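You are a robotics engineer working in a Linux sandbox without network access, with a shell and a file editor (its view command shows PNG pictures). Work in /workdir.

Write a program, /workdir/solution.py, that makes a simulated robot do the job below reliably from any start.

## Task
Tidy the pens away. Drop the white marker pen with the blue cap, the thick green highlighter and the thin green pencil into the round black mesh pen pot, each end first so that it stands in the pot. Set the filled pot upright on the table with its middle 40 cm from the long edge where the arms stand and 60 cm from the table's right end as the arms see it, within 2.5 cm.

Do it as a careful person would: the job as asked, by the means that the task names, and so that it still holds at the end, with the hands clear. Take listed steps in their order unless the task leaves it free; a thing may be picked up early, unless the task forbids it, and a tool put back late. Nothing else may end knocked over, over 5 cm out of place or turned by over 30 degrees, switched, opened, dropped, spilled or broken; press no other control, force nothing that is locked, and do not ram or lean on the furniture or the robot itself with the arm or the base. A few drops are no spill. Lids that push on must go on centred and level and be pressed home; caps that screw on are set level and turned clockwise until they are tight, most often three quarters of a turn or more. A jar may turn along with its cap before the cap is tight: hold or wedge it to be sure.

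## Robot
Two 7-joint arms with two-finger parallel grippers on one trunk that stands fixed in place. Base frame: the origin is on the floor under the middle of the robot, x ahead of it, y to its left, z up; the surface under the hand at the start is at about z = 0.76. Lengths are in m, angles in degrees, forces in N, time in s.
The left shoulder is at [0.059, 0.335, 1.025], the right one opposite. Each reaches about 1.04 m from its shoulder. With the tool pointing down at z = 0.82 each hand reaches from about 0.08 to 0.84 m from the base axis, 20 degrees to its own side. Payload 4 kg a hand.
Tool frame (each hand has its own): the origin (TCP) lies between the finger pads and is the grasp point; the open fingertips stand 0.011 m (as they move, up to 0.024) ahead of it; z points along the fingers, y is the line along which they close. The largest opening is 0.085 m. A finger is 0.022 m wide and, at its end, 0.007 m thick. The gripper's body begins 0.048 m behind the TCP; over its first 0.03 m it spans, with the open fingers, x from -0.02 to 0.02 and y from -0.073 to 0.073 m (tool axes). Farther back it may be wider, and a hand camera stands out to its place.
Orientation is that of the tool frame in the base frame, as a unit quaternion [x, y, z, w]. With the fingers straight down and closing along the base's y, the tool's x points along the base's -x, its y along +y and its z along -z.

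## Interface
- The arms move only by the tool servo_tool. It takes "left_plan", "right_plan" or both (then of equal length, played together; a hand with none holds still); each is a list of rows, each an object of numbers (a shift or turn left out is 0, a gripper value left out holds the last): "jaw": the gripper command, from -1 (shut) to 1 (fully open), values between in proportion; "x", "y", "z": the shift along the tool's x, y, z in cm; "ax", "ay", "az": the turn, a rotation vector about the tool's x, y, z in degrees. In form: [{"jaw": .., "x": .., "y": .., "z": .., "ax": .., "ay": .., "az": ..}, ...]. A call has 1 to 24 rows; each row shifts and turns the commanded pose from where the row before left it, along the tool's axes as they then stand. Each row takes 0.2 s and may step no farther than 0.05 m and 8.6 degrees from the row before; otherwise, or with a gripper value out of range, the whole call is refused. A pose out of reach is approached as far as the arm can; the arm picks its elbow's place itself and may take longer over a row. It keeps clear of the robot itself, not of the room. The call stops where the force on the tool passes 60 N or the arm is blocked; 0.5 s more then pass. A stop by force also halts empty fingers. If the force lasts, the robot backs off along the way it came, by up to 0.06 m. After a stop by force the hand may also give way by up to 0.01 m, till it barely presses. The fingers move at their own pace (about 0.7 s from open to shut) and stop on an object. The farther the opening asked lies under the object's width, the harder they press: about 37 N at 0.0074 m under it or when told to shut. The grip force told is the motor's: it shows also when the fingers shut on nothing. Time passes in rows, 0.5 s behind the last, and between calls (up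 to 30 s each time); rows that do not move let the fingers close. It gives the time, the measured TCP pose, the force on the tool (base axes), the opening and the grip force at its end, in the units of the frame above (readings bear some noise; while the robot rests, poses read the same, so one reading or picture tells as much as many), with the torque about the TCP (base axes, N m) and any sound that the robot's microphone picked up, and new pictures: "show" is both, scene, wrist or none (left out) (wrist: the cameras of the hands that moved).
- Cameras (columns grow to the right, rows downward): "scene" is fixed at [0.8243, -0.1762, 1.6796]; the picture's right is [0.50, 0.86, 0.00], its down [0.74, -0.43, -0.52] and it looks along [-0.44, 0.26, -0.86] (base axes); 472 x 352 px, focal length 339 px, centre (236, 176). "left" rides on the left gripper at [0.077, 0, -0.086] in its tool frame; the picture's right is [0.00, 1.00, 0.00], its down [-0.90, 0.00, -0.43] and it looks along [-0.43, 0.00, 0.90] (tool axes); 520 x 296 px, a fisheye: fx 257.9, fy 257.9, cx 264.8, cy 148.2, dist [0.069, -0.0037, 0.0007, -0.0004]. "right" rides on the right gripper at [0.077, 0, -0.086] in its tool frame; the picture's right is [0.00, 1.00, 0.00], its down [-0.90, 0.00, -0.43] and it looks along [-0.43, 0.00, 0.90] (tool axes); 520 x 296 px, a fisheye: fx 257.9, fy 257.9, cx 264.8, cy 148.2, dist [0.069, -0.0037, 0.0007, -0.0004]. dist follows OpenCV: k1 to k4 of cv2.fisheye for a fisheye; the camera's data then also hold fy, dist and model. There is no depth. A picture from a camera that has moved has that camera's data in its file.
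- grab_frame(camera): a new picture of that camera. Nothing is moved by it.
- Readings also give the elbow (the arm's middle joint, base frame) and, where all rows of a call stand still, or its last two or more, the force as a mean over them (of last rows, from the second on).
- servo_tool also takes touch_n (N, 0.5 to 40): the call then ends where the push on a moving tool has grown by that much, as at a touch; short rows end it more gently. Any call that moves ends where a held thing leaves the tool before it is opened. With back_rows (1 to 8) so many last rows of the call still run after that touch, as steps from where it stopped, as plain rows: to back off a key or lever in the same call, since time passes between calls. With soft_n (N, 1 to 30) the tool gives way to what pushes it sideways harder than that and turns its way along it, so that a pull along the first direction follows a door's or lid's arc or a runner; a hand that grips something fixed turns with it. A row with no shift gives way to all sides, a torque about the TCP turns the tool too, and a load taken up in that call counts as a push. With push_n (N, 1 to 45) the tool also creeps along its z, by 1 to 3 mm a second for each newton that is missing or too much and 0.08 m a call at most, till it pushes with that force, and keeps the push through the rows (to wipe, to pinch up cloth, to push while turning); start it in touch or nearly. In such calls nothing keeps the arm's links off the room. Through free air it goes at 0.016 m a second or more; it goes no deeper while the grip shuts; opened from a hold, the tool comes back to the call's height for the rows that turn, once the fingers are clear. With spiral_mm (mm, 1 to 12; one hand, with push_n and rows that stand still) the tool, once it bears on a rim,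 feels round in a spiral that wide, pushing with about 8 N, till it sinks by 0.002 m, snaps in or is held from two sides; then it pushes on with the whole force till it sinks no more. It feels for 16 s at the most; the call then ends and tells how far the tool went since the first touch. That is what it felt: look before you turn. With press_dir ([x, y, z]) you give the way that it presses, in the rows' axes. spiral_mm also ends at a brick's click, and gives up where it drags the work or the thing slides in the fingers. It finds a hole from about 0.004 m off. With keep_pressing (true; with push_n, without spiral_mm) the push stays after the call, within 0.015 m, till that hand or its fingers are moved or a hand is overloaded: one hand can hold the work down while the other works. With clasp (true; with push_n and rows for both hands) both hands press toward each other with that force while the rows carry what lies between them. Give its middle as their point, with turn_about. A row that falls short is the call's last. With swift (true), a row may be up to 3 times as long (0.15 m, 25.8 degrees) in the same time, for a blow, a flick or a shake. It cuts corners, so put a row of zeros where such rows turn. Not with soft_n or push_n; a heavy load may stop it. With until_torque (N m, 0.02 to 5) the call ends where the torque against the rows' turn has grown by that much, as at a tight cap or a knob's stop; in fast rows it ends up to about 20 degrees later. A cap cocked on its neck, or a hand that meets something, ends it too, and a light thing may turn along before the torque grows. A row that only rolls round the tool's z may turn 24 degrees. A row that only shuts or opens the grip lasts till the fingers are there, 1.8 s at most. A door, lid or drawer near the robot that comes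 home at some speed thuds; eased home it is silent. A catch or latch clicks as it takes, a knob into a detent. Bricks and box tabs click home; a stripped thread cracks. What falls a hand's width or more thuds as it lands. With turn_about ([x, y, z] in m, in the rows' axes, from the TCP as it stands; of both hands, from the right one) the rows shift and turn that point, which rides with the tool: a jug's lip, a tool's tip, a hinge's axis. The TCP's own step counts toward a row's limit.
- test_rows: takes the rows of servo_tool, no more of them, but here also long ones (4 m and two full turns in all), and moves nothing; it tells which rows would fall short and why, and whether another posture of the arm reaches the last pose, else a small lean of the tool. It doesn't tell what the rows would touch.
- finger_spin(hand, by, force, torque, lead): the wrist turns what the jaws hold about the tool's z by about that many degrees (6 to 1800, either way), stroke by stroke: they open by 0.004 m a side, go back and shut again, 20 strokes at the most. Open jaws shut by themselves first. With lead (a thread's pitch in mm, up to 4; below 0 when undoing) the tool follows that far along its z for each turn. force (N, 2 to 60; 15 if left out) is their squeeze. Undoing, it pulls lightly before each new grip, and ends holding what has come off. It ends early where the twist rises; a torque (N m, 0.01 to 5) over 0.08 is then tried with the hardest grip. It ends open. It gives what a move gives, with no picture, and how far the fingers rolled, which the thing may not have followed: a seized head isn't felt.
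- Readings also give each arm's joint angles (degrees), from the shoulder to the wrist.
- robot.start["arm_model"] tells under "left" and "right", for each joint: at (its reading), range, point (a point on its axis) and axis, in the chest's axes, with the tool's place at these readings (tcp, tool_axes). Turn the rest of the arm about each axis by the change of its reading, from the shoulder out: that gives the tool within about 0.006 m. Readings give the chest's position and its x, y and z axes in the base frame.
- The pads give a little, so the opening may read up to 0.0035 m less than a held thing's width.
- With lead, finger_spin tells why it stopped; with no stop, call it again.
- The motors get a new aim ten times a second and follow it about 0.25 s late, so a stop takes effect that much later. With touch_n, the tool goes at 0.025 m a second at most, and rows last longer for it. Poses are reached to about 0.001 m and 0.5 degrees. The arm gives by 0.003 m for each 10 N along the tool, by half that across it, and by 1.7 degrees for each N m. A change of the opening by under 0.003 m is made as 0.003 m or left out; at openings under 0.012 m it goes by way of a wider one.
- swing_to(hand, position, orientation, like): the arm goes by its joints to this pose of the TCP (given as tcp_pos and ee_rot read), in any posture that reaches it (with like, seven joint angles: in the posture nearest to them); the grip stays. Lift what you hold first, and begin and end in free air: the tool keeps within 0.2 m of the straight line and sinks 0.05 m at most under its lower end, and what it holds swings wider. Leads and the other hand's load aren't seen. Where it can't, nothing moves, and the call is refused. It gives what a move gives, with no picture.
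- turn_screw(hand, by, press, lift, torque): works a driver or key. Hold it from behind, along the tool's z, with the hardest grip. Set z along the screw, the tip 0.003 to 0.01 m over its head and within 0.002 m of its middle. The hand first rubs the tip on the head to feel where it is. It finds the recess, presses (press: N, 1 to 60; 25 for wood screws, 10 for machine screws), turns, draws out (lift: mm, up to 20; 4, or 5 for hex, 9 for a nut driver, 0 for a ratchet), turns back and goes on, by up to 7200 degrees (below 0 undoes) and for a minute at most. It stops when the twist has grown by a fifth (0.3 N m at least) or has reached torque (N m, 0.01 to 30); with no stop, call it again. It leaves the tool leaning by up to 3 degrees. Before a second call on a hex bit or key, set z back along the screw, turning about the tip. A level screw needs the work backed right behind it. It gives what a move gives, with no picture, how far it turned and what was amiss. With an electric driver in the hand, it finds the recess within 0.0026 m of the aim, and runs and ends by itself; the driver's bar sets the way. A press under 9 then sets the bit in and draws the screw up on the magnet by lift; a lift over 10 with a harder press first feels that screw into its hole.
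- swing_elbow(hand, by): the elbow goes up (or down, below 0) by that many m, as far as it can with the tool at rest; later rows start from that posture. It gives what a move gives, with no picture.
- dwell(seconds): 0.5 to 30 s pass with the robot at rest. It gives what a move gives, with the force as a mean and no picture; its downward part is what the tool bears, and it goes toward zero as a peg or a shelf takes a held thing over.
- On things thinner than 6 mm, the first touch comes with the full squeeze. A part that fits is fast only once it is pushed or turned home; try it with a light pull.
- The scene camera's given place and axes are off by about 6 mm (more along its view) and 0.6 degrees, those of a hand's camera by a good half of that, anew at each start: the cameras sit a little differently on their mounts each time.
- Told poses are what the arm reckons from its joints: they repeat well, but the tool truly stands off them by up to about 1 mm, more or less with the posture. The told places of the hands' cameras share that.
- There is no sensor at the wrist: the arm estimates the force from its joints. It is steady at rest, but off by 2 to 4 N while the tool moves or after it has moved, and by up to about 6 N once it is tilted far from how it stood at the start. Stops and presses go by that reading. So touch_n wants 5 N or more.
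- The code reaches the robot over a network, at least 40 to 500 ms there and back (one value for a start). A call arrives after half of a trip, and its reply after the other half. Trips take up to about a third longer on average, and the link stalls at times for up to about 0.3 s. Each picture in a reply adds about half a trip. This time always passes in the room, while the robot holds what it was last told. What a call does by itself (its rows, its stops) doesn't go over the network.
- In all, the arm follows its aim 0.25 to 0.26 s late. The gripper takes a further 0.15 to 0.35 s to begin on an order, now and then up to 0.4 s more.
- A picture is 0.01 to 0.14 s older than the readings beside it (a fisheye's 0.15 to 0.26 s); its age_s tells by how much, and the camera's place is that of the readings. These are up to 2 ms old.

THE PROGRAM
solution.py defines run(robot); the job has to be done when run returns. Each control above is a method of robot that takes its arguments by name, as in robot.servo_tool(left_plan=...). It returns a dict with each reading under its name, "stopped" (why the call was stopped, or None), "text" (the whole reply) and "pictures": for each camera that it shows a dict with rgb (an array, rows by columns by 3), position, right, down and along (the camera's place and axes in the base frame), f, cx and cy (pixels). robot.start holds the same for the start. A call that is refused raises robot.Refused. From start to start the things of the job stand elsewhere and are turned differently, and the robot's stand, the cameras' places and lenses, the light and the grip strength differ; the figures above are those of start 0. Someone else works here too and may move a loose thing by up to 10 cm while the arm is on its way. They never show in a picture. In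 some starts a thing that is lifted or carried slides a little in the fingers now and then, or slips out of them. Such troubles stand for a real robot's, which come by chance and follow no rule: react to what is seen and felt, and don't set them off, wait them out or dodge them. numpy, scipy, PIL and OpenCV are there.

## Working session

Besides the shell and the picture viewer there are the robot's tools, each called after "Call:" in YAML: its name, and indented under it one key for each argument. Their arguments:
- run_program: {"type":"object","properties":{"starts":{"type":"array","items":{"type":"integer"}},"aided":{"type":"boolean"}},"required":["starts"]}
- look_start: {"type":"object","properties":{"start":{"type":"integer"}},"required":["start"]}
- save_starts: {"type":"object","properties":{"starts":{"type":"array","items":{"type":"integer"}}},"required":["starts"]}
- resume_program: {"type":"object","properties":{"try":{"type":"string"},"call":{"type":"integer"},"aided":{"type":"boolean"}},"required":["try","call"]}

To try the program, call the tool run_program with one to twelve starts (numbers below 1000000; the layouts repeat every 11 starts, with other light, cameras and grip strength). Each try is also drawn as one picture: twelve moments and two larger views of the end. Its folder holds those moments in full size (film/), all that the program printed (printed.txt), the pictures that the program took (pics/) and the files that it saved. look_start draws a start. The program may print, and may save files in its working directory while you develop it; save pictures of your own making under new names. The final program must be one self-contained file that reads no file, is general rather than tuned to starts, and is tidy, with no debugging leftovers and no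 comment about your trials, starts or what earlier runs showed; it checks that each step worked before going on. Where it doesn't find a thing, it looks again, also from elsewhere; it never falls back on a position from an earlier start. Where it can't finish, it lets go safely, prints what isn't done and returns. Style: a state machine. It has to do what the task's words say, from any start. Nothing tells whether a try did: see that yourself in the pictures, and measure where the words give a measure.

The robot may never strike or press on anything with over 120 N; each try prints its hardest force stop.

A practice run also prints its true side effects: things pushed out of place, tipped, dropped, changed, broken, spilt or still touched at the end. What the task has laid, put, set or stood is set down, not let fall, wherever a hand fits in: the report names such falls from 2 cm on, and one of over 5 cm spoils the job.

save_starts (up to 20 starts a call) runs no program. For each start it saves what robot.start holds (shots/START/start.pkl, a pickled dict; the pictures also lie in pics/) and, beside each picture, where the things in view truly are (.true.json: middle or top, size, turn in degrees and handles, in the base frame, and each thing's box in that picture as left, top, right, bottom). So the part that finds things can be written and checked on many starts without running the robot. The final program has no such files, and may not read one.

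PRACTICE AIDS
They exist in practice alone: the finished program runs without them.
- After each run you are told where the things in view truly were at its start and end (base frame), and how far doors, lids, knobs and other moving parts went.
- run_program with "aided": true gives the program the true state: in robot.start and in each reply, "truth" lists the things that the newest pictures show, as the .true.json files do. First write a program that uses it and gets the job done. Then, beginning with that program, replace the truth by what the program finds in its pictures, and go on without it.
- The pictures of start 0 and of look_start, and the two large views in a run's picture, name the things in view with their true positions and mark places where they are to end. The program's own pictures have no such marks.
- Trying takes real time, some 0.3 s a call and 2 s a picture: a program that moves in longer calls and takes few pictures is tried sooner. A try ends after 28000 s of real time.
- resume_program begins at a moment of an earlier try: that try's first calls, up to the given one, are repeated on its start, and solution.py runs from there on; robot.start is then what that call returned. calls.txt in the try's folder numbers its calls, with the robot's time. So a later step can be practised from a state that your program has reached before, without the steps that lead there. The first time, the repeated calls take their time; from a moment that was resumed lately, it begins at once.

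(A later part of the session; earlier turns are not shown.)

```bash
cd /workdir/dev && cat p3_find.py
```

```text
# ---------------------------------------------------------------- finding things

RIM_Z, FLOOR_Z = TABLE_Z + POT_HEIGHT, TABLE_Z + POT_FLOOR
SEARCH_X, SEARCH_Y = (0.16, 1.0), (-0.76, 0.80)
PAD_MIDDLE = np.array([0.0, 0.0, 0.014])
POT_SEEN, LYING_SEEN, UPRIGHT_SEEN = 0.38, 0.55, 0.32  # the least scores that count
UNSEEN = 0.2  # the score of what can't be seen
RANDOM = np.random.default_rng(0)


@dataclass(frozen=True)
class Pen:
    """A kind of pen. Bands are (from, to, paint), measured along it from its middle."""
    name: str
    length: float
    radius: float
    bands: tuple

    @property
    def main_band(self):
        return max((band for band in self.bands if band[2] != WHITE), key=lambda band: band[1] - band[0])


PENS = (
    Pen("marker", 0.135, 0.009, ((-0.067, -0.059, BLUE), (-0.059, 0.018, WHITE), (0.018, 0.067, BLUE))),
    Pen("highlighter", 0.122, 0.0085, ((-0.061, -0.053, WHITE), (-0.053, 0.016, GREEN), (0.016, 0.022, WHITE),
                                       (0.022, 0.061, GREEN))),
    Pen("pencil", 0.172, 0.004, ((-0.080, -0.063, WHITE), (-0.063, 0.072, GREEN))),
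)


@dataclass
class Sighting:
    """Where a pen is, and how well the pictures agree."""
    pen: Pen
    middle: np.ndarray
    axis: np.ndarray
    score: float = 1.0

    @property
    def ends(self):
        return self.middle + np.outer([-0.5, 0.5], self.axis) * self.pen.length

    @property
    def balls(self):
        """The pen as balls [x, y, z, radius]."""
        return np.column_stack([np.linspace(*self.ends, 17), np.full(17, self.pen.radius)])

    def placed(self, pose):
        """A sighting in the tool frame, brought into the base frame."""
        axes = axes_of(pose)
        return Sighting(self.pen, pose[:3] + axes @ self.middle, axes @ self.axis, self.score)


def climb(score, starts, spread, keep=6, rounds=10, brood=40):
    """The best parameters and their score, by random hill climbing from the best few starts."""
    scores = score(starts)
    chosen = []
    for index in np.argsort(-scores):
        if all(np.abs((starts[index] - starts[other]) / spread).max() > 1.5 for other in chosen):
            chosen.append(index)
        if len(chosen) == keep:
            break
    best = starts[chosen]
    for stage in range(rounds):
        steps = RANDOM.normal(size=(len(best), brood, best.shape[1])) * spread * 0.75 ** stage
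        steps[:, 0] = 0
        tries = best[:, None] + steps
        scores = score(tries.reshape(-1, best.shape[1])).reshape(len(best), brood)
        best = tries[np.arange(len(best)), scores.argmax(1)]
    return best[scores.max(1).argmax()], float(scores.max())


def pen_stencil(pen, white):
    """Points on and round the pen as (along, across, beyond which end), with their weights on the paints."""
    points, weights = [], []
    colour = np.eye(3)[pen.main_band[2]]
    inner, outer = pen.radius - 0.003, pen.radius + 0.0035
    for start, end, paint in pen.bands:
        count = max(1, round((end - start) / 0.009))
        for along in start + (end - start) * (np.arange(count) + 0.5) / count:
            own = np.eye(3)[paint] * (white * (end - start) if paint == WHITE else max(end - start, 0.016)) / count
            points += [(along, across, 0) for across in (-inner, 0, inner, -outer, outer)]
            weights += [0.35 * own, 0.3 * own, 0.35 * own] + [-0.45 * own] * 2
    coloured = [band for band in pen.bands if band[2] != WHITE]
    for edge, outward in ((coloured[0][0], -1), (coloured[-1][1], 1), (pen.main_band[0], -1)):
        for gap in (0.004, 0.009, 0.016):
            points.append((edge + outward * gap, 0, outward))
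            weights.append(-0.005 * colour)
    points, first = np.unique(points, axis=0, return_index=True)
    return points, np.array(weights)[first]


def pen_score(views, pen, middle, axis, others=(), white=0.0):
    """How well the views show the pen in each given place, from 0 to 1.

    A point counts a little if no view shows it or if it lies on the pixels of the other pens. White parts
    weigh as asked: they are bright only where they face upward.
    """
    stencil, weights = pen_stencil(pen, white)
    worth = np.clip(weights, 0, None).sum(1)
    gain, seen = 0.1 * UNSEEN * worth, 0.1
    for view in views:
        across = np.cross(axis, unit(middle - view.place))
        end_face = pen.radius * np.sqrt(np.clip(norm(across) ** -2 - 1, 0, 4))
        along = stencil[:, 0] + stencil[:, 2] * end_face[:, None]
        points = middle[:, None] + along[..., None] * axis[:, None] + stencil[:, 1:2] * unit(across)[:, None]
        value = (view.sample("paint", points) * weights).sum(-1)
        trust = (np.minimum(1, (0.4 / norm(middle - view.place)) ** 2) * ramp(norm(across), 0.2, 0.6))[:, None]
        for other in others:
            covered = covered_by(view, other, points)
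            value, trust = np.where(covered, UNSEEN * worth, value), np.where(covered, np.minimum(trust, 0.3), trust)
        gain = gain + trust * np.nan_to_num(value)
        seen = seen + trust * np.isfinite(value)
    return (gain / seen).sum(1) / worth.sum()


def covered_by(view, sighting, points):
    """Which points lie on the same pixels as the sighted pen."""
    first, last = view.pixels(sighting.ends)
    width = view.focal[0] * (sighting.pen.radius + 0.003) / norm(sighting.middle - view.place)
    return segment_distance(view.pixels(points), first, last) < width


def grain_direction(points):
    """The azimuth along which a patch of points is longest."""
    x, y = (points - points.mean(0)).T
    return np.arctan2(2 * x @ y, x @ x - y @ y) / 2


def find_lying(views, pen, others=()):
    """The best place for the pen lying on the table, or None."""
    start, end, paint = pen.main_band
    height = TABLE_Z + pen.radius
    grid = table_grid(SEARCH_X, SEARCH_Y, 0.003, height)
    samples = np.array([view.sample("paint", grid)[..., paint] for view in views])
    painted = grid[np.nansum(samples, 0) > 0.4 * np.maximum(1, np.isfinite(samples).sum(0))][:, :2]
    if len(painted) < 8:
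        return None
    seeds = painted[RANDOM.permutation(len(painted))[:500]]
    turns = np.array([grain_direction(painted[norm(painted - seed) < 0.035]) for seed in seeds])
    turns = np.concatenate([turns, turns + np.pi])
    starts = np.column_stack([np.vstack([seeds, seeds]) - level(turns)[:, :2] * (start + end) / 2, turns])

    def score(x):
        return pen_score(views, pen, at_height(x, height), level(x[:, 2]), others, white=0.7)

    best, _ = climb(score, starts, np.array([0.005, 0.005, 0.06]), rounds=6)
    reverse = best + np.append(level(best[2])[:2] * (start + end), np.pi)
    best, quality = climb(score, np.array([best, reverse]), np.array([0.002, 0.002, 0.02]))
    return Sighting(pen, at_height(best, height), level(best[2]), quality)


def same_colour(pen, sightings):
    """The sightings of other pens that could be taken for this one."""
    return [sighting for sighting in sightings if sighting.pen != pen and sighting.pen.main_band[2] == pen.main_band[2]]


def find_loose(views, potted):
    """The pens that lie on the table. The surest goes first, so that one green pen isn't taken for the other."""
    found = {}
    while True:
        known = [*found.values(), *potted]
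        sightings = [find_lying(views, pen, same_colour(pen, known)) for pen in PENS if pen not in found]
        best = max(filter(None, sightings), key=lambda sighting: sighting.score, default=None)
        if best is None or best.score < LYING_SEEN:
            return found
        found[best.pen] = best


def find_standing(views, pen, pot, others=()):
    """The best place for the pen standing in the pot."""
    room = POT_INNER - pen.radius + 0.002

    def places(x):
        """x holds where the pen meets the floor and the mouth, its foot's height, and which end is up."""
        foot, mouth = (xy * np.minimum(1, room / norm(xy))[:, None] for xy in (x[:, :2], x[:, 2:4]))
        foot = at_height(pot[:2] + foot, FLOOR_Z + np.clip(x[:, 4], 0, 0.008))
        rising = unit(at_height(pot[:2] + mouth, RIM_Z) - foot)
        return foot + rising * pen.length / 2, rising * np.sign(x[:, 5:])

    count = 6000
    starts = np.column_stack([RANDOM.uniform(-1.2, 1.2, (count, 4)) * room, np.zeros(count), RANDOM.choice([-9, 9], count)])
    best, quality = climb(lambda x: pen_score(views, pen, *places(x), others), starts,
                          np.array([0.005] * 4 + [0.003, 1]), keep=8, rounds=9)
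    middle, axis = places(best[None])
    return Sighting(pen, middle[0], axis[0], quality)


def find_held(views, held, pose, others=()):
    """The pen as it now sits in the fingers, in the tool frame; it may have slid or swung between the pads."""
    axes = axes_of(pose)
    pivot = held.middle + held.axis * ((PAD_MIDDLE - held.middle) @ held.axis)
    across = np.cross([0, 1, 0], held.axis)

    def places(x):
        """x holds a slide along the pen, a shift across it, a swing between the pads and a little side play."""
        axis = unit(turn(x[:, 2:3] * [0, 1, 0]) @ held.axis + x[:, 4:] * [0, 1, 0])
        slide = (held.middle - pivot) @ held.axis + x[:, :1]
        return pivot + x[:, 1:2] * across + x[:, 3:4] * [0, 1, 0] + slide * axis, axis

    def score(x):
        middle, axis = places(x)
        doubt = ((x / [0.25, 0.06, 4.0, 0.015, 0.3]) ** 2).sum(1)
        return pen_score(views, held.pen, pose[:3] + middle @ axes.T, axis @ axes.T, others) - doubt

    starts = RANDOM.normal(size=(3000, 5)) * [0.02, 0.004, 0.6, 0, 0] * RANDOM.uniform(size=(3000, 1))
    best, quality = climb(score, starts, np.array([0.004, 0.002, 0.04, 0.001, 0.015]))
    middle, axis = places(best[None])
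    return Sighting(held.pen, middle[0], axis[0], quality)


def pot_score(views, centres):
    """How well the views show an upright pot at each centre: a grey floor disc below a thin dark rim."""
    ring = level(np.linspace(0, 2 * np.pi, 32, endpoint=False))
    rim_z = RIM_Z - 0.002
    circles = [(0.034, FLOOR_Z), (0.045, TABLE_Z), (0.033, rim_z), (0.0385, rim_z), (0.044, rim_z)]
    points = at_height(centres, 0.0)[:, None, None] + np.array([r * ring + z * UP for r, z in circles])
    gain, seen = np.zeros((2, len(centres))), np.zeros((2, len(centres)))
    for view in views:
        floor, table, inside, rim, outside = np.moveaxis(np.clip(view.sample("warm", points), -0.1, 1.3), 1, 0)
        ridge = 0.6 * np.minimum(inside, outside) + 0.2 * (inside + outside) - rim
        cues = np.array([np.clip(table - floor, 0, 0.7) / 0.7, np.clip(ridge, -0.1, 0.3) / 0.3])
        trust = np.minimum(1, (0.4 / norm(at_height(centres, TABLE_Z) - view.place)) ** 2)
        gain += trust * np.nansum(cues, -1)
        seen += trust * np.isfinite(cues).sum(-1)
    base, rim = gain / np.maximum(seen, 20)
    return 0.35 * base + 0.65 * rim


def find_pot(views, near=None):
    """The pot's centre, anywhere on the table or near a given place, and how well the views agree."""
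    if near is None:
        grid = table_grid(SEARCH_X, SEARCH_Y, 0.004)
    else:
        grid = at_height(near, 0.0) + table_grid((-0.14, 0.14), (-0.14, 0.14), 0.004)
    warm = np.clip([view.sample("warm", grid) for view in views], 0, 1)
    count = np.isfinite(warm).sum(0)
    grey = 1 - np.nansum(warm, 0) / np.maximum(count, 1)
    radius = norm(np.mgrid[-14:15, -14:15].T) * 0.004
    disc, collar = radius < 0.036, (radius > 0.043) & (radius < 0.056)
    response = cv2.filter2D(np.where(count > 0, grey, 0), -1, disc / disc.sum() - collar / collar.sum())
    starts = grid.reshape(-1, 3)[np.argsort(-response.ravel())[:1200], :2]
    best, quality = climb(lambda x: pot_score(views, x), starts, np.array([0.004, 0.004]), keep=4, rounds=8, brood=24)
    return at_height(best, TABLE_Z), quality


def find_table_edge(views, inner_point, outward, span):
    """The first unbroken straight edge outward of inner_point, as (point, outward normal), or None."""
    offsets = np.arange(0, 0.40, 0.001)
    found = []
    for skew in np.radians(np.arange(-4, 4.1, 0.5)):
        normal = level(outward + skew)
        points = (inner_point + offsets[:, None, None] * normal
                  + np.arange(-span / 2, span / 2, 0.005)[:, None] * np.cross(UP, normal))
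        steps = []
        for view in views:
            tone = view.sample("tone", points)
            tone = (tone[:, 2:] + tone[:, 1:-1] + tone[:, :-2]) / 3
            step = tone[6:] - tone[:-6]
            steps.append(norm(2 * step - step.mean(-1, keepdims=True)))
        steps = np.array(steps)
        count = np.isfinite(steps).sum(0)
        step = np.nansum(np.minimum(steps, 0.8), 0) / np.maximum(count, 1)
        profile = np.sort(step, axis=1)[:, step.shape[1] // 4:step.shape[1] // 2].mean(1)
        found.append((profile, normal))
    profiles = np.array([profile for profile, _ in found])
    strong = np.flatnonzero(profiles.max(0) > max(0.17, 0.35 * profiles.max()))
    if not len(strong):
        return None
    window = profiles[:, strong[0]:strong[0] + 15]
    row = window.max(1).argmax()
    peak = np.clip(window[row] - 0.6 * window[row].max(), 0, None)
    offset = offsets[strong[0] + 3] + 0.001 * (peak @ np.arange(len(peak))) / peak.sum()
    return inner_point + offset * found[row][1], found[row][1]
```

```bash
cd /workdir/dev && cat p4_plan.py
```

```text
# ---------------------------------------------------------------- the room, and ways through it

HOME = np.radians([-25, 8, 0, 88, 0, 84, 90])
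CLUTTER_HEIGHT = 0.055
MAP_STEP = 0.005


class Room:
    """What is known to be on the table."""

    def __init__(self):
        self.pot = None
        self.goal = None
        self.loose = {}
        self.potted = {}
        self.blocked_rim = []
        self.grid = table_grid(SEARCH_X, SEARCH_Y, MAP_STEP)
        self.on_table = np.ones(self.grid.shape[:2], bool)
        self.cluttered = np.zeros(self.grid.shape[:2], bool)
        self.clutter_distance = np.ones(self.grid.shape[:2])

    @property
    def pens(self):
        return [*self.loose.values(), *self.potted.values()]

    def set_table(self, near_edge, right_end):
        """Takes the two edges as (point, outward normal) and works out the pot's goal."""
        normals = np.array([near_edge[1][:2], right_end[1][:2]])
        offsets = np.array([point @ normal for point, normal in (near_edge, right_end)])
        self.goal = at_height(np.linalg.solve(normals, offsets - [GOAL_FROM_EDGE, GOAL_FROM_END]), TABLE_Z)
        self.on_table = (self.grid[..., :2] @ normals.T < offsets - 0.008).all(-1)

    def move_pot(self, centre):
        """Notes the pot's new place, with the pens in it; tells how far it moved."""
        shift = centre - (centre if self.pot is None else self.pot)
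        for sighting in self.potted.values():
            sighting.middle = sighting.middle + shift
        self.pot = centre
        return norm(shift)

    def map_clutter(self, views):
        """Notes where the views show neither bare wood nor flat paper, leaving out the pot and the pens."""
        balls = [sighting.balls + [0, 0, 0, 0.004] for sighting in self.pens]
        balls.append([[*self.pot[:2], z, POT_RADIUS + 0.008] for z in np.linspace(TABLE_Z, RIM_Z, 6)])
        balls = np.vstack(balls)
        behind = balls[:, :3], balls[:, 3]
        bare, seen = False, False
        for view in views:
            wood = np.where(norm(self.grid - view.place) < 0.6, view.sample("wood", self.grid, behind), np.nan)
            white = (view.sample("paint", self.grid)[..., WHITE] > 0.5).astype(np.uint8)
            paper = cv2.dilate(cv2.erode(white, np.ones((9, 9))), np.ones((13, 13))) > 0
            bare, seen = bare | (wood > 0.4) | paper, seen | np.isfinite(wood)
        self.cluttered = np.where(seen, ~bare, self.cluttered) & self.on_table
        solid = cv2.morphologyEx(self.cluttered.astype(np.uint8), cv2.MORPH_OPEN, np.ones((2, 2), np.uint8))
        self.clutter_distance = MAP_STEP * cv2.distanceTransform(1 - solid, cv2.DIST_L2, 5)

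    def clutter_gap(self, centres, radii):
        """Free space between balls and the other things on the table."""
        cell = np.rint((centres[..., :2] - self.grid[0, 0, :2]) / MAP_STEP).astype(int)
        cell = np.clip(cell, 0, np.array(self.cluttered.shape) - 1)
        above = np.maximum(0, centres[..., 2] - TABLE_Z - CLUTTER_HEIGHT)
        return np.hypot(self.clutter_distance[cell[..., 0], cell[..., 1]], above) - radii

    def pot_gap(self, centres, radii):
        if self.pot is None:
            return np.ones(centres.shape[:-1])
        beside = norm(centres[..., :2] - self.pot[:2]) - (POT_RADIUS + POT_INNER) / 2
        return np.hypot(beside, np.maximum(0, centres[..., 2] - RIM_Z)) - radii - (POT_RADIUS - POT_INNER) / 2

    def pens_gap(self, centres, radii, but=None):
        gap = np.ones(centres.shape[:-1])
        for sighting in self.pens:
            if sighting.pen != but:
                gap = np.minimum(gap, segment_distance(centres, *sighting.ends) - radii - sighting.pen.radius)
        return gap

    def travel_gap(self, centres, radii):
        above = centres[..., 2] - radii - TABLE_Z - CLUTTER_HEIGHT
        return np.minimum(above, np.minimum(self.pot_gap(centres, radii), self.pens_gap(centres, radii)))


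def blend(waypoints, counts):
    """Poses along straight legs between waypoints, so many for each leg."""
    legs = [waypoints[:, k, None] + np.arange(1, count + 1)[:, None] / count * np.diff(waypoints[:, k:k + 2], axis=1)
            for k, count in enumerate(counts)]
    return np.concatenate(legs, 1)


def frame_gap(centres, radii):
    """Free space between balls and the robot's fixed parts: the pole and the two shoulders."""
    posts = [([0, 0, 0.7], [0, 0, 2.0], 0.04)] + [([0.06, y, 0.7], [0.06, y, 1.03], 0.06) for y in (-0.33, 0.33)]
    gaps = [segment_distance(centres, np.array(low), np.array(high)) - radius for low, high, radius in posts]
    return np.min(gaps, 0) - radii


def strain(arm, poses):
    """A quick measure of how awkward poses are for the arm with its elbow up; infinite out of reach."""
    shoulder, elbow, wrist = arm.points[[1, 3, 5]]
    upper, fore = norm(elbow - shoulder), norm(wrist - elbow)
    fingers = axes_of(poses)[..., 2]
    span = poses[..., :3] - norm(arm.tcp - wrist) * fingers - shoulder
    reach, out = norm(span), unit(span)
    sag = np.arccos(np.clip((reach ** 2 + fore ** 2 - upper ** 2) / (2 * reach * fore), -1, 1))[..., None]
    forearm = np.cos(sag) * out - np.sin(sag) * unit(UP - out[..., 2:] * out)
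    bend = np.degrees(np.arccos(np.clip((forearm * fingers).sum(-1), -1, 1)))
    cost = ramp(reach, 0.64, 0.73) + ramp(-reach, -0.38, -0.27) + ramp(bend, 90, 120) + ramp(-bend, -35, -10)
    return np.where((reach > upper + fore - 0.004) | (reach < 0.26) | (bend > 128), np.inf, cost)


@dataclass
class Way:
    """A planned motion: travel through free air, then the rest of the chosen course."""
    hand: str
    index: int
    travel: np.ndarray
    course: np.ndarray
    joints: np.ndarray
    cost: float


def plan_way(body, room, hand, courses, costs, cargo=None, joints=None, batches=10):
    """The cheapest course that the arm can travel to and then follow, or None.

    Courses are rows of poses. The hand and its cargo (balls in the tool frame) keep off the room on the
    way to a course's first pose; the whole arm keeps off the robot throughout.
    """
    arm = body.arms[hand]
    start = body.pose(hand) if joints is None else make_pose(*arm.forward(joints)[:2])
    joints = body.joints(hand) if joints is None else joints
    balls = hand_balls(body.opening(hand))
    balls = balls if cargo is None else np.vstack([balls, cargo])
    other_centres, other_radii = body.balls(OTHER[hand])
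    costs = costs + strain(arm, courses).max(1)
    order = np.argsort(costs)[:np.isfinite(costs).sum()]
    needed = min(0.008, room.travel_gap(place_balls(balls, start[:3], axes_of(start)), balls[:, 3]).min() - 0.002)
    for batch in range(batches):
        picked, order = order[:24 * (batch + 1):batch + 1], order[24 * (batch + 1):]
        if not len(picked):
            break
        index, long_way, rise = combinations(picked, [0, 1], [0.0, 0.10])
        course = courses[index]
        yaws = np.unwrap(np.column_stack([np.full(len(course), start[5]), course[..., 5]]), axis=1)
        course[..., 5] = yaws[:, 1:] - (2 * np.pi * long_way * np.sign(yaws[:, 1] - start[5]))[:, None]
        vias = [shifted(start + share * (course[:, 0] - start), rise[:, None] * UP) for share in (0.15, 0.85)]
        waypoints = np.concatenate([np.stack([np.broadcast_to(start, vias[0].shape), *vias], 1), course], 1)
        poses = blend(waypoints, [4, 14, 4] + [5] * (course.shape[1] - 1))
        postures, miss = arm.track(joints, poses)
        centres = place_balls(balls, poses[..., :3], axes_of(poses))
        links = arm.link_centres(postures)
        room_gap = room.travel_gap(centres[:, :22], balls[:, 3]).min((1, 2))
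        own_gap = np.minimum(frame_gap(centres, balls[:, 3]).min((1, 2)),
                             frame_gap(links[:, :, 2:], Arm.LINK_RADIUS).min((1, 2)))
        for points, radii in ((centres[:, :, ::2], balls[::2, 3]), (links, np.full(7, Arm.LINK_RADIUS))):
            apart = norm(points[..., None, :] - other_centres[::2]) - radii[:, None] - other_radii[::2]
            own_gap = np.minimum(own_gap, apart.min((1, 2, 3)) - 0.015)
        slack = arm.slack(postures).min(1)
        fine = ((miss < 0.003) & (slack > min(0.05, arm.slack(joints) - 0.01)) & (room_gap > needed) & (own_gap > 0.01)
                & (links[:, :, 3:, 2].min((1, 2)) > TABLE_Z + 0.19))
        total = (costs[index] + 0.06 * np.abs(np.diff(postures, axis=1)).sum((1, 2)) + 2 * rise
                 + ramp(-slack, -0.35, 0) + ramp(-own_gap, -0.05, 0) + 0.5 * ramp(-room_gap, -0.025, 0))
        if fine.any():
            best = np.flatnonzero(fine)[total[fine].argmin()]
            return Way(hand, index[best], waypoints[best, 1:4], course[best], postures[best, -1], total[best])
    return None


def viewpoints(target, distance, elevations):
    """Poses whose camera has the target in the part of its picture that the fingers leave free."""
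    azimuth, elevation, roll = combinations(np.radians(np.arange(0, 360, 20)), np.radians(elevations),
                                            np.radians(np.arange(0, 360, 30)))
    sight = facing(azimuth, np.pi / 2 - elevation)
    axes = sight @ turn(roll[:, None] * UP) @ turn([0, CAMERA_PITCH - np.radians(8), 0])
    places = target - distance * sight[..., 2]
    poses = make_pose(places - apply(axes, CAMERA_AT), axes)
    upright = norm(poses[:, 3:5]) < np.radians(65)
    return poses[upright], places[upright]


# ---------------------------------------------------------------- grasps and placings

HOLD_FROM_FOOT = {"marker": 0.114, "highlighter": 0.108, "pencil": 0.114}
POT_GRIP_DEPTH = 0.022


def pen_opening(pen):
    return 2 * pen.radius + 0.016


def pen_grasps(room, sighting):
    """Grasps of a lying pen with the fingers slanted toward the end that goes in first, their costs, and that end."""
    pen = sighting.pen
    end, slant, short = combinations([-1, 1], np.radians([40, 32, 22, 10]), [0.0, 0.015])
    footward = end[:, None] * sighting.axis
    hold = sighting.middle + footward * (pen.length / 2 - HOLD_FROM_FOOT[pen.name] + short[:, None])
    axes = facing(np.arctan2(-footward[:, 1], -footward[:, 0]), -slant)
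    lowest_corner = hold - (pen.radius - 0.001) * UP
    poses = make_pose(lowest_corner - apply(axes, [-HALF_PAD, 0, FINGERTIP]), axes)
    balls = hand_balls(pen_opening(pen))
    centres = place_balls(balls, poses[:, None, :3] + np.outer([0, 0.02, 0.04, 0.07], UP), axes[:, None])
    pot_gap = room.pot_gap(centres, balls[:, 3]).min((1, 2))
    pens_gap = room.pens_gap(centres, balls[:, 3], but=pen).min((1, 2))
    clutter = room.clutter_gap(centres[:, 0], balls[:, 3])
    costs = (1.5 * np.abs(slant - np.radians(36)) + 40 * short + 2 * ramp(-pot_gap, -0.02, 0)
             + 3 * ramp(-pens_gap, -0.008, 0.008) + 3 * ramp(-clutter[:, :FINGER_BALLS].min(1), -0.008, 0.008)
             + 2 * ramp(-clutter[:, FINGER_BALLS:].min(1), -0.01, 0.03))
    return poses, np.where(pot_gap > 0.002, costs, np.inf), end


def lane_gap(room, pen, foot, mouth):
    """Free space round a pen that is lowered along the line from mouth to foot."""
    wall = POT_INNER - pen.radius - np.maximum(norm(foot[..., :2] - room.pot[:2]), norm(mouth[..., :2] - room.pot[:2]))
    line = foot[..., None, :] + np.linspace(0.05, 2, 30)[:, None] * (mouth - foot)[..., None, :]
    return np.minimum(wall, room.pens_gap(line, pen.radius).min(-1))


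def foot_in_hand(held):
    """The end of a held pen that stands out from the fingers, and the direction to it, in the tool frame."""
    footward = held.axis * np.sign((held.middle - PAD_MIDDLE) @ held.axis)
    return held.middle + footward * held.pen.length / 2, footward


def foot_of(held, pose):
    return pose[:3] + axes_of(pose) @ foot_in_hand(held)[0]


def pen_placings(room, held):
    """Courses (over the pens, over the mouth, down in the pot) that stand a held pen in the pot, and their costs."""
    pen = held.pen
    snug = POT_INNER - pen.radius - 0.007
    side, foot_in, mouth_in = combinations(np.radians(np.arange(0, 360, 15)), [0, 0.005, 0.012, 0.02, 0.03], [-0.003, 0, 0.006, 0.014])
    foot = at_height(room.pot + (snug - foot_in[:, None]) * level(side), FLOOR_Z)
    mouth = at_height(room.pot + (snug - mouth_in[:, None]) * level(side), RIM_Z)
    gap = lane_gap(room, pen, foot, mouth)
    lane_costs = (3 * ramp(-gap, -0.006, 0.003) - 60 * np.minimum(gap, 0) + 60 * foot_in + 60 * np.abs(mouth_in)
                  + (mouth_in > foot_in))
    if room.potted:  # keep the pens together, so that one side of the rim stays free for the fingers
        crowd = np.mean([sighting.middle for sighting in room.potted.values()], 0) - room.pot
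        lane_costs += 1.2 * np.abs(wrapped(side - np.arctan2(crowd[1], crowd[0])))
    lane, heading, drop = combinations(np.argsort(lane_costs)[:48], np.radians(np.arange(0, 360, 15)), [0.002, 0.009, 0.018])
    rising = unit(mouth - foot)[lane]
    tip, footward = foot_in_hand(held)

    def triad(first, second):
        third = unit(np.cross(first, second))
        return np.stack([first, np.cross(third, first), third], -1)

    axes = triad(-rising, level(heading)) @ triad(footward, np.cross(footward, [0, -1, 0])).T
    low = make_pose(foot[lane] + drop[:, None] * rising - apply(axes, tip), axes)
    top = max([RIM_Z] + [sighting.ends[:, 2].max() for sighting in room.potted.values()])
    hover, high = (shifted(low, (z - FLOOR_Z - drop[:, None]) * rising / rising[:, 2:]) for z in (top + 0.035, RIM_Z + 0.018))
    balls = hand_balls(2 * pen.radius + 0.008)
    centres = place_balls(balls, low[:, None, :3] + np.array([0, 0.02, 0.04])[:, None] * rising[:, None], axes[:, None])
    hand_gap = np.minimum(room.pot_gap(centres, balls[:, 3]), room.pens_gap(centres, balls[:, 3])).min((1, 2))
    lowest = (centres[:, 0, :, 2] - balls[:, 3]).min(1) - TABLE_Z
    costs = lane_costs[lane] + 30 * drop + 2 * ramp(-hand_gap, -0.008, 0.002) + norm(low[:, 3:5]) + ramp(-lowest, -0.08, -0.05)
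    return np.stack([hover, high, low], 1), np.where((hand_gap > 0) & (lowest > 0.04), costs, np.inf)


def rim_grasps(room):
    """Pinches of the pot's wall from above, clear of the pens in it, with their openings and costs."""
    side, flip, slant, opening = combinations(np.radians(np.arange(0, 360, 10)), [-1, 1], np.radians([-30, -15, 0, 15, 30]),
                                              [0.018, 0.014])
    axes = facing(side + flip * np.pi / 2, slant)
    pinch = at_height(room.pot + (POT_RADIUS - 0.0025) * level(side), RIM_Z - POT_GRIP_DEPTH / 2)
    poses = make_pose(pinch - (FINGERTIP - POT_GRIP_DEPTH / 2) * axes[..., 2], axes)
    gap = np.zeros(len(poses))
    for width in np.unique(opening):
        between_pads = [(0, 0, z, 0.016) for z in (0.015, -0.005, -0.025)]
        balls, these = np.vstack([hand_balls(width), between_pads]), opening == width
        centres = place_balls(balls, poses[these, None, :3] + np.outer(np.arange(0, 0.1, 0.012), UP), axes[these, None])
        gap[these] = room.pens_gap(centres, balls[:, 3]).min((1, 2))
    costs = 1.5 * np.abs(slant) + 0.5 * (opening < 0.015) + 3 * ramp(-gap, -0.010, 0) - 300 * np.minimum(gap, 0)
    for direction in room.blocked_rim:
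        costs += 4 * (level(side)[:, :2] @ direction > 0.85)
    return poses, opening, costs


def ground_gap(room, centres):
    """Free space round the pot if it stood at these places."""
    gap = room.clutter_gap(centres, POT_RADIUS)
    for sighting in room.loose.values():
        gap = np.minimum(gap, segment_distance(centres, *sighting.ends) - POT_RADIUS - sighting.pen.radius)
    return gap


def pot_route(room, target):
    """Shifts of the pot (up, to a bend, over the target) that keep it off other things; low if there is a free way."""
    bends = np.vstack([(room.pot + target) / 2, table_grid((0.3, 0.8), (-0.45, 0.35), 0.02).reshape(-1, 3)])
    share = np.linspace(0, 1, 25)[:, None]
    line = np.concatenate([end + share * (bends[:, None] - end) for end in (room.pot, target)], 1)
    gaps = ground_gap(room, line)
    from_ends = np.minimum(norm(line - room.pot), norm(line - target))
    free = (gaps >= np.minimum(0.02, min(gaps[0, 0], gaps[0, 25]) - 0.004 + 0.2 * from_ends)).all(1)
    lengths = np.where(free, norm(bends - room.pot) + norm(bends - target), np.inf)
    bend = bends[0] if free[0] or not free.any() else bends[lengths.argmin()]
    lift = (0.012 if free.any() else 0.042) * UP
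    return [lift, bend - room.pot + lift, target - room.pot + lift]


def parking_spot(room):
    """A free place for the pot in the middle of the arms' reach, away from the loose pens."""
    spots = table_grid((0.40, 0.62), (-0.2, 0.2), 0.02).reshape(-1, 3)
    from_pens = np.min([segment_distance(spots, *sighting.ends) for sighting in room.loose.values()], 0)
    merit = np.minimum(from_pens, 0.18) + 3 * np.minimum(ground_gap(room, spots), 0.03) - 0.2 * norm(spots - room.pot)
    return spots[np.where(np.minimum(norm(spots - room.pot), norm(spots - room.goal)) > 0.06, merit, -np.inf).argmax()]
```

```bash
cd /workdir/dev && cat p5_job.py; cat logger.py build.sh sm.py show.py off.py
```

```text
# ---------------------------------------------------------------- the job

# Camera place, yaw and look-ahead (degrees) of the pictures that cover the table.
SURVEY = {"right": (((0.38, -0.60, 1.16), -90, 12), ((0.50, -0.22, 1.16), -90, 0),
                    ((0.62, -0.12, 1.12), -170, 5), ((0.36, -0.10, 1.12), -25, 15)),
          "left": (((0.45, 0.36, 1.16), 90, 0), ((0.52, 0.10, 1.16), 90, 0),
                   ((0.62, 0.10, 1.12), 170, 5), ((0.36, 0.14, 1.12), 25, 15))}
SURVEY_SHIFTS = np.array([[0, 0, 0], [0.05, -0.04, 0.03], [-0.02, 0.05, 0.05]])
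SWING_Z = TABLE_Z + 0.32
OVER_PEN, OVER_POT = 0.16, 0.12
GOAL_TOLERANCE = 0.012
MAX_VISITS = 9


def in_hand(sighting, pose):
    """A lying pen as the fingers will hold it, in the tool frame."""
    axes = axes_of(pose) * [1, 0, 1]
    return Sighting(sighting.pen, (sighting.middle - pose[:3]) @ axes, unit(sighting.axis @ axes))


class Job:
    """The state machine. Each state is a method that returns the next state, or None at the end."""

    def __init__(self, robot):
        self.robot, self.body, self.room = robot, Body(robot), Room()
        self.mounts = dict.fromkeys(HANDS, np.zeros(6))
        self.visits = Counter()
        self.worker = HANDS[0]
        self.way = None  # the worker's planned course
        self.pen = None  # the pen in work
        self.held = None  # that pen in the tool frame, while it is held
        self.lifted_from = None  # the worker's pose when it took what it holds
        self.setbacks = 0  # since it took that
        self.pot_held = False
        self.pot_target = None
        self.pot_opening = None

    def run(self):
        state = self.survey
        while state:
            self.visits[state.__name__] += 1
            if self.visits[state.__name__] > MAX_VISITS:
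                state = self.give_up
            dbg(self, state.__name__)
            try:
                state = state()
            except (Halted, self.robot.Refused) as trouble:
                print(f"{state.__name__}: {trouble}")
                state = None if state == self.give_up else self.recover

    # ------------------------------------------------------------ moves and looks that the states share

    def rise(self, hand, height, step=0.03):
        pose = self.body.pose(hand)
        if pose[2] < height:
            self.body.send(hand, self.body.rows(hand, shifted(pose, (height - pose[2]) * UP), step))

    def open_hand(self, hand):
        if self.body.opening(hand) < MAX_OPENING - 0.005:
            self.body.grip(hand, MAX_OPENING)

    def go_home(self, *hands):
        for hand in hands:
            if np.abs(self.body.joints(hand) - HOME).max() > 0.1:
                self.rise(hand, SWING_Z)
                self.body.swing(hand, HOME)
            self.open_hand(hand)

    def travel(self, hand, courses, costs, cargo=None):
        """Brings the hand to the start of the best course that it can follow."""
        way = plan_way(self.body, self.room, hand, courses, costs, cargo)
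        if way is None:
            raise Halted(f"no way found for the {hand} hand")
        self.body.follow(hand, way.travel, 0.04 if cargo is None else 0.025)
        return way

    def look(self, hand):
        picture = self.robot.grab_frame(camera=hand)["pictures"][hand]
        robot_balls = [np.concatenate(parts) for parts in zip(*map(self.body.balls, HANDS))]
        return View(picture, hand, robot_balls, self.mounts[hand])

    def watch(self, hand, target, distance, earlier):
        """A picture of the target from a free viewpoint, crosswise to the earlier views."""
        self.open_hand(hand)
        poses, places = viewpoints(target, distance, (35, 50))
        centres, radii = self.body.balls(OTHER[hand])
        clear = (segment_distance(centres, places[:, None], target) - radii).min(1)
        costs = 3 * ramp(-clear, -0.06, -0.01) + norm(poses[:, 3:5])
        for view in earlier:
            costs += 3 * (unit((target - places)[:, :2]) @ unit((target - view.place)[:2])) ** 4
        self.travel(hand, poses[:, None], costs)
        return self.look(hand)

    def update_pot(self, views, anywhere=False):
        """Finds the pot anew; tells how far it is from where it was."""
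        centre, score = find_pot(views, None if anywhere else self.room.pot)
        dbg(self, "pot", centre, score)
        if score < POT_SEEN:
            raise Halted("the pot is not in sight")
        return self.room.move_pot(centre)

    def study_pot(self, hands, pens):
        """Finds the pot and how these pens stand in it; the hands look in turn until all of them are seen."""
        room, views = self.room, []
        for hand in hands:
            views.append(self.watch(hand, room.pot + 0.09 * UP, 0.28, views))
            self.update_pot(views)
            if len(views) > 2:
                room.potted = {}
                for pen in pens:
                    sighting = find_standing(views, pen, room.pot, room.potted.values())
                    dbg(self, "standing", sighting)
                    if sighting.score > UPRIGHT_SEEN:
                        room.potted[pen] = sighting
                if len(room.potted) == len(pens):
                    return True
        return False

    def holds_pen(self):
        return self.held is not None and -0.005 < self.body.opening(self.worker) - 2 * self.pen.radius < 0.004

    def update_held(self, views):
        """Finds anew how the pen sits in the fingers."""
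        pose = self.body.pose(self.worker)
        held = find_held(views, self.held, pose, same_colour(self.pen, self.room.pens))
        dbg(self, "held", held.placed(pose))
        if held.score < UPRIGHT_SEEN or not self.holds_pen():
            raise Halted(f"the {self.pen.name} is not seen in the fingers")
        self.held = held

    def lower_onto_table(self):
        """Lowers what the worker holds to the height that it was lifted from, by touch."""
        pose = self.body.pose(self.worker)
        self.body.feel_to(self.worker, shifted(pose, (self.lifted_from[2] - 0.002 - pose[2]) * UP), 0.002)
        dbg(self, "set", round(1000 * (self.body.pose(self.worker)[2] - self.lifted_from[2]), 1), self.body.now[f"{self.worker}_contact_force"])

    def let_go(self):
        """Opens the worker's fingers a little and lifts them straight up."""
        self.body.grip(self.worker, self.pot_opening if self.pot_held else min(MAX_OPENING, self.body.opening(self.worker) + 0.012))
        self.held, self.pot_held = None, False
        self.rise(self.worker, RIM_Z + OVER_POT, 0.012)

    # ------------------------------------------------------------ states: finding everything

    def survey(self):
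        """Looks over the whole table, from other places each time."""
        room, views = self.room, []
        shift = SURVEY_SHIFTS[(self.visits["survey"] - 1) % len(SURVEY_SHIFTS)]
        self.go_home(self.worker, OTHER[self.worker])
        for hand in HANDS:
            for place, yaw, look in SURVEY[hand]:
                poses = camera_pose(place + shift, np.radians(yaw + np.array([0, -20, 20])), np.radians([look] * 3))
                self.travel(hand, poses[:, None], np.array([0.0, 2.0, 2.0]))
                views.append(self.look(hand))
            self.go_home(hand)
        if room.goal is None:
            self.mounts = calibrate_mounts(views)
            edges = (find_table_edge(views, np.array([0.42, -0.15, TABLE_Z]), np.pi, 0.9),
                     find_table_edge(views, np.array([0.50, -0.50, TABLE_Z]), -np.pi / 2, 0.4))
            if None in edges:
                raise Halted("the table's edges are not in sight")
            room.set_table(*edges)
            dbg(self, "goal", np.round(room.goal[:2], 3))
        self.update_pot(views, anywhere=True)
        room.loose = find_loose(views, room.potted.values())
        for sighting in room.loose.values(): dbg(self, "lying", sighting)
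        room.potted = {pen: sighting for pen, sighting in room.potted.items() if pen not in room.loose}
        room.map_clutter(views)
        return self.choose_step if len(room.loose) == len(PENS) else self.inspect_pot

    def inspect_pot(self):
        """Checks where the pot is, and that it holds every pen that isn't on the table."""
        pens = [pen for pen in PENS if pen not in self.room.loose]
        return self.choose_step if self.study_pot([OTHER[self.worker], self.worker] * 3, pens) else self.survey

    def choose_step(self):
        self.go_home(self.worker, OTHER[self.worker])
        self.pen = next((pen for pen in PENS if pen in self.room.loose), None)
        self.pot_target = self.room.goal
        if self.pen:
            return self.reach_for_pen
        if norm(self.room.pot - self.room.goal) > GOAL_TOLERANCE:
            return self.reach_for_pot
        print("Done: the three pens stand in the pot, and the pot is on its spot.")
        return None

    # ------------------------------------------------------------ states: one pen

    def reach_for_pen(self):
        """Picks the hand and the end that serve both the grasp and the placing, and goes over the pen."""
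        body, room, sighting = self.body, self.room, self.room.loose[self.pen]
        grasps, costs, ends = pen_grasps(room, sighting)
        courses = np.stack([shifted(grasps, OVER_PEN * UP), grasps, shifted(grasps, OVER_PEN * UP)], 1)
        options = []
        for hand in HANDS:
            for end in (-1, 1):
                way = plan_way(body, room, hand, courses, np.where(ends == end, costs, np.inf))
                if way:
                    held = in_hand(sighting, grasps[way.index])
                    onward = plan_way(body, room, hand, *pen_placings(room, held), held.balls, way.joints, batches=4)
                    options += [(way.cost + onward.cost, way)] if onward else []
        dbg(self, "options", " ".join("%s%d:%.1f" % (way.hand[0], way.index, cost) for cost, way in options))
        if not options:
            print(f"No room to take the {self.pen.name} and stand it in the pot; moving the pot first.")
            self.pot_target = parking_spot(room)
            return self.reach_for_pot
        self.way = min(options, key=lambda option: option[0])[1]
        self.worker = self.way.hand
        body.follow(self.worker, self.way.travel)
        return self.grasp_pen

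    def grasp_pen(self):
        """Comes down in stages, looking again at each, and shuts the fingers on the pen."""
        body, room, hand, pen = self.body, self.room, self.worker, self.pen
        grasp = self.way.course[1]
        for height in (0.07, 0.02, 0.02):
            view = self.look(hand)
            sighting = find_lying([view], pen, same_colour(pen, room.pens))
            dbg(self, "lying", sighting)
            if sighting is None or sighting.score < LYING_SEEN:
                raise Halted(f"the {pen.name} is no longer where it was")
            room.loose[pen] = sighting
            centre, score = find_pot([view], room.pot)
            if score > POT_SEEN and norm(centre - room.pot) > 0.015:
                raise Halted("the pot has moved")
            planned, grasp = grasp, body.near(hand, pen_grasps(room, sighting)[0][self.way.index])
            if norm(grasp[:3] - planned[:3]) > 0.012 or abs(wrapped(grasp[5] - planned[5])) > 0.12:
                print(f"The {pen.name} has moved.")
                return self.choose_step
            if body.opening(hand) > pen_opening(pen) + 0.005:
                body.grip(hand, pen_opening(pen))
            body.move(hand, shifted(grasp, height * UP), 0.02)
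        body.feel_to(hand, grasp, 0.003)
        dbg(self, "down", np.round(1000 * (body.pose(hand) - grasp)[:3], 1))
        if body.pose(hand)[2] > grasp[2] + 0.7 * pen.radius:
            raise Halted(f"something is in the way at the {pen.name}")
        body.grip(hand, 0.0)
        dbg(self, "grip", body.opening(hand), body.now[f"{hand}_contact_force"])
        self.lifted_from, self.setbacks = body.pose(hand), 0
        self.held = in_hand(room.loose.pop(pen), self.lifted_from)
        if not self.holds_pen():
            raise Halted(f"the fingers missed the {pen.name}")
        body.move(hand, shifted(self.lifted_from, OVER_PEN * UP), 0.015)
        return self.carry_pen

    def carry_pen(self):
        """Turns the pen upright on the way and hangs it over the pot."""
        self.go_home(OTHER[self.worker])
        self.travel(self.worker, *pen_placings(self.room, self.held), self.held.balls)
        return self.aim_pen

    def aim_pen(self):
        """Measures the held pen and the pot with both cameras, and lines the pen up with a free lane."""
        room, hand = self.room, self.worker
        own = self.look(hand)
        views = [own, self.watch(OTHER[hand], room.pot + 0.14 * UP, 0.32, [own])]
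        self.update_held(views)
        if self.update_pot(views) > 0.008:
            print("The pot has moved.")
            if room.potted and not self.study_pot([OTHER[hand]] * 4, list(room.potted)):
                raise Halted("a pen is no longer seen in the pot")
            return self.carry_pen
        self.way = self.travel(hand, *pen_placings(room, self.held), self.held.balls)
        return self.insert_pen

    def insert_pen(self):
        """Checks the aim at the pot's mouth, lowers the pen by touch and lets it go."""
        body, room, hand = self.body, self.room, self.worker
        hover, high, low = self.way.course
        aim = foot_of(self.held, high) - room.pot
        body.move(hand, high, 0.015)
        views = [self.look(hand), self.look(OTHER[hand])]
        self.update_held(views)
        self.update_pot(views)
        slip = foot_of(self.held, high) - room.pot - aim
        dbg(self, "slip", np.round(1000 * slip, 1))
        if norm(slip[:2]) < 0.005 and abs(slip[2]) < 0.008:
            body.feel_to(hand, low, 0.005, touches=1)
            dbg(self, "inserted", np.round(1000 * (body.pose(hand) - body.near(hand, low))[:3], 1))
        if body.pose(hand)[2] > low[2] + 0.02:
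            body.move(hand, hover, 0.015)
            return self.aim_pen
        body.grip(hand, 2 * self.pen.radius + 0.010)
        pose = body.pose(hand)
        room.potted[self.pen], self.held = self.held.placed(pose), None
        away = shifted(pose, -0.06 * axes_of(pose)[:, 2])
        body.follow(hand, [away, shifted(away, 0.09 * UP)], 0.015)
        return self.inspect_pot

    # ------------------------------------------------------------ states: the pot

    def reach_for_pot(self):
        body, room = self.body, self.room
        grasps, openings, costs = rim_grasps(room)
        shifts = [OVER_POT * UP, 0 * UP, *pot_route(room, self.pot_target), self.pot_target - room.pot + OVER_POT * UP]
        courses = np.stack([shifted(grasps, shift) for shift in shifts], 1)
        ways = [way for way in (plan_way(body, room, hand, courses, costs) for hand in HANDS) if way]
        if not ways:
            raise Halted("no grasp found for the pot")
        self.way = min(ways, key=lambda way: way.cost)
        dbg(self, "rim", self.way.hand, self.way.index, round(costs[self.way.index], 2), round(costs.min(), 2), round(self.way.cost, 2))
        self.worker, self.pot_opening = self.way.hand, openings[self.way.index]
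        body.follow(self.worker, self.way.travel)
        return self.grasp_pot

    def grasp_pot(self):
        """Comes down on the rim, looking again on the way, and pinches the wall."""
        body, room, hand = self.body, self.room, self.worker
        from_pot = shifted(self.way.course[1], -room.pot)
        if self.update_pot([self.look(hand)]) > 0.006:
            print("The pot has moved.")
            return self.inspect_pot
        body.grip(hand, self.pot_opening)
        body.move(hand, shifted(from_pot, room.pot + (POT_GRIP_DEPTH + 0.015) * UP), 0.01)
        if self.update_pot([self.look(hand)]) > 0.006:
            raise Halted("the pot has moved")
        grasp = shifted(from_pot, room.pot)
        body.feel_to(hand, grasp, 0.004)
        if body.pose(hand)[2] > grasp[2] + POT_GRIP_DEPTH / 2:
            room.blocked_rim.append(unit(from_pot[:2]))
            raise Halted("something is in the way at the pot's rim")
        body.grip(hand, 0.0)
        dbg(self, "grip", body.opening(hand), body.now[f"{hand}_contact_force"])
        self.pot_held, self.lifted_from = True, body.pose(hand)
        if not 0.001 < body.opening(hand) < 0.012:
            raise Halted("the fingers missed the pot's wall")
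        return self.carry_pot

    def carry_pot(self):
        """Carries the pot low over the table and sets it down."""
        for shift in pot_route(self.room, self.pot_target):
            self.body.move(self.worker, shifted(self.lifted_from, shift), 0.010)
        self.lower_onto_table()
        self.room.move_pot(self.pot_target)
        self.let_go()
        return self.inspect_pot

    # ------------------------------------------------------------ states: trouble

    def recover(self):
        """After a stop, a miss or a slip: tries on once with a pen that is still held, else frees the hand."""
        self.setbacks += 1
        if self.holds_pen() and self.setbacks == 1:
            self.rise(self.worker, RIM_Z + 0.19)
            return self.carry_pen
        self.free_hand()
        return self.survey

    def free_hand(self):
        """Sets the pot down where it is, or lays the pen back where it was, and lifts the hand clear."""
        hand = self.worker
        if self.holds_pen() and self.setbacks < 4:
            self.rise(hand, RIM_Z + 0.19)
            self.go_home(OTHER[hand])
            course = np.array([[shifted(self.lifted_from, OVER_PEN * UP), self.lifted_from]])
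            self.travel(hand, course, np.zeros(1), self.held.balls)
            self.body.feel_to(hand, self.lifted_from, 0.005)
        elif self.pot_held:
            self.lower_onto_table()
        self.let_go()

    def give_up(self):
        room = self.room
        for pen in PENS:
            if pen not in room.potted:
                print(f"Not done: the {pen.name} was not seen standing in the pot.")
        if room.goal is None or room.pot is None or norm(room.pot - room.goal) > GOAL_TOLERANCE:
            print("Not done: the pot is not on its spot.")
        self.free_hand()
        self.go_home(self.worker, OTHER[self.worker])


def run(robot):
    Job(robot).run()


import pickle as _pk, builtins as _bi
_F = []
def _note(*a):
    if not _F: _F.append(open('dbg.txt', 'w'))
    _bi.print(*a, file=_F[0], flush=True)
def print(*a):
    _note(*a); _bi.print(' '.join(map(str, a))[:110])
_TN = {'marker': 'marker pen', 'highlighter': 'highlighter', 'pencil': 'pencil'}
def dbg(job, what, *a):
    lg = job.robot; T = getattr(lg, 'truth', {}); t = job.body.now['t']
    if not a:
        lg.tag = what; _note('%.0f == %s %s' % (t, what, job.pen.name if job.pen else '')); return
    if isinstance(a[0], Sighting):
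        s = a[0]; e = ''
        tt = T.get(_TN[s.pen.name])
        if tt and 'centre' in tt: e = ' err %s' % np.round(1000 * (s.middle - tt['centre'])).astype(int)
        _note('   %s %s %.2f %s ax %s%s' % (what, s.pen.name, s.score, np.round(s.middle, 3), np.round(s.axis, 2), e)); return
    if what == 'pot':
        tt = T.get('pen pot'); e = ''
        if tt and 'centre' in tt: e = ' err %s' % np.round(1000 * (a[0] - tt['centre'])[:2], 1)
        _note('   pot %.2f %s%s' % (a[1], np.round(a[0][:2], 3), e)); return
    _note('  ', what, *a)
class _Logger:
    def __init__(s, robot):
        s._r = robot; s.start = robot.start; s.Refused = robot.Refused; s.log = []; s.st = dict(robot.start); s.tag = ''
        s.truth = {t['name']: t for t in robot.start.get('truth') or []}
    def __getattr__(s, name):
        def call(**kw):
            r = getattr(s._r, name)(**kw)
            s.st.update({k: v for k, v in r.items() if k not in ('pictures', 'truth')})
            for t in r.get('truth') or []: s.truth[t['name']] = t
            if r.get('stopped'): _note('   [stopped %.1f]' % s.st['t'], r['stopped'][:200])
            for c, p in (r.get('pictures') or {}).items():
                s.log.append(dict(tag='%s %s %.0f' % (s.tag, c[0], s.st['t']), cam=c, pic=p, truth={t['name']: t for t in r.get('truth') or []},
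                                  st={k: v for k, v in s.st.items() if k not in ('pictures', 'truth', 'text')}))
            return r
        return call
_run = run
def run(robot):
    lg = _Logger(robot)
    try: _run(lg)
    finally: _pk.dump(lg.log, open('log.pkl', 'wb'))
cd /workdir/dev && cat p1_kin.py p2_view.py p3_find.py p4_plan.py p5_job.py logger.py > ../solution.py && python -c "import ast;ast.parse(open('/workdir/solution.py').read())"
import sys,glob,re
for d in sorted(glob.glob('/workdir/runs/'+sys.argv[1]+'*')):
    t=open(d+'/dbg.txt').read().splitlines();print('##',d.split('/')[-1],t[-2].split()[0] if t else '')
    def vals(k,f): return [f(l) for l in t if l.strip().startswith(k+' ')]
    def mn(k):
        v=[float(re.search(r' (\d\.\d\d) ',l).group(1)) for l in t if l.strip().startswith(k+' ')];return min(v) if v else None
    print('  min scores pot',mn('pot'),'lying',mn('lying'),'held',mn('held'),'standing',mn('standing'),'| grips',vals('grip',lambda l:l.split()[1]),'| rim',vals('rim',lambda l:' '.join(l.split()[1:])),'| set',vals('set',lambda l:l.split()[1]))
    print('  opts',vals('options',lambda l:min([float(x.split(':')[1]) for x in l.split()[1:]]+[99])),'slip',vals('slip',lambda l:max(abs(float(x)) for x in re.findall(r'-?\d+\.\d*',l))),'ins',vals('inserted',lambda l:re.findall(r'-?\d+\.\d*',l)[-1]),'down',vals('down',lambda l:re.findall(r'-?\d+\.\d*',l)[-1]))
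    last=''
    for l in t:
        if ' == ' in l: last=l
        elif not l.startswith('  ') and not l.startswith('Done'): print('  !',last.split()[0],last.split()[-1],'|',l[:130])
import sys,pickle,numpy as np,cv2
L=pickle.load(open(sys.argv[1],'rb'))
idx=eval(sys.argv[2]) if len(sys.argv)>2 else range(len(L))
ncol=int(sys.argv[3]) if len(sys.argv)>3 else 3
sc=float(sys.argv[4]) if len(sys.argv)>4 else 1
ims=[]
for i in idx:
    im=np.array(L[i]['pic']['rgb']);p=np.zeros((296,520,3),np.uint8)
    if im.shape[0]>296: im=cv2.resize(im,(397,296))
    p[:,:im.shape[1]]=im;p=cv2.resize(p,None,fx=sc,fy=sc,interpolation=cv2.INTER_CUBIC);cv2.putText(p,f"{i} {L[i]['tag']}",(3,14),0,0.5,(255,255,0),1);ims.append(p)
while len(ims)%ncol: ims.append(ims[0]*0)
cv2.imwrite('/workdir/dev/o.png',np.vstack([np.hstack(ims[i:i+ncol]) for i in range(0,len(ims),ncol)])[...,::-1])
import glob,pickle,time,os,sys
for _f in sorted(glob.glob('/workdir/dev/p[0-9]_*.py')): exec(compile(open(_f).read(),_f,'exec'))
np.set_printoptions(precision=1,suppress=True,linewidth=170)
class R_: pass
def body_of(e):
    r=R_();r.start=e['st'];return Body(r)
def mkview(e,mount=np.zeros(6)):
    b=body_of(e);bs=[b.balls(h) for h in HANDS]
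    return View(e['pic'],e['cam'],(np.vstack([x[0] for x in bs]),np.concatenate([x[1] for x in bs])),mount)
def loadrun(d):
    L=pickle.load(open(d+'/log.pkl','rb'));T={}
    for e in L[:8]: T.update(e['truth'])
    return L,T
SURV=sorted(glob.glob('/workdir/runs/00[56]_*'))
def calviews(d):
    L,T=loadrun(d);f=d+'/mounts.pkl'
    if not os.path.exists(f): pickle.dump(calibrate_mounts([mkview(e) for e in L[:8]]),open(f,'wb'))
    m=pickle.load(open(f,'rb'));return [mkview(e,m[e['cam']]) for e in L if e['cam']!='scene'],T,L
def save(im,name='o'): cv2.imwrite(f'/workdir/dev/{name}.png',(np.clip(np.nan_to_num(im),0,1)*255).astype(np.uint8)[...,::-1] if im.ndim==3 else (np.clip(np.nan_to_num(im),0,1)*255).astype(np.uint8))
```

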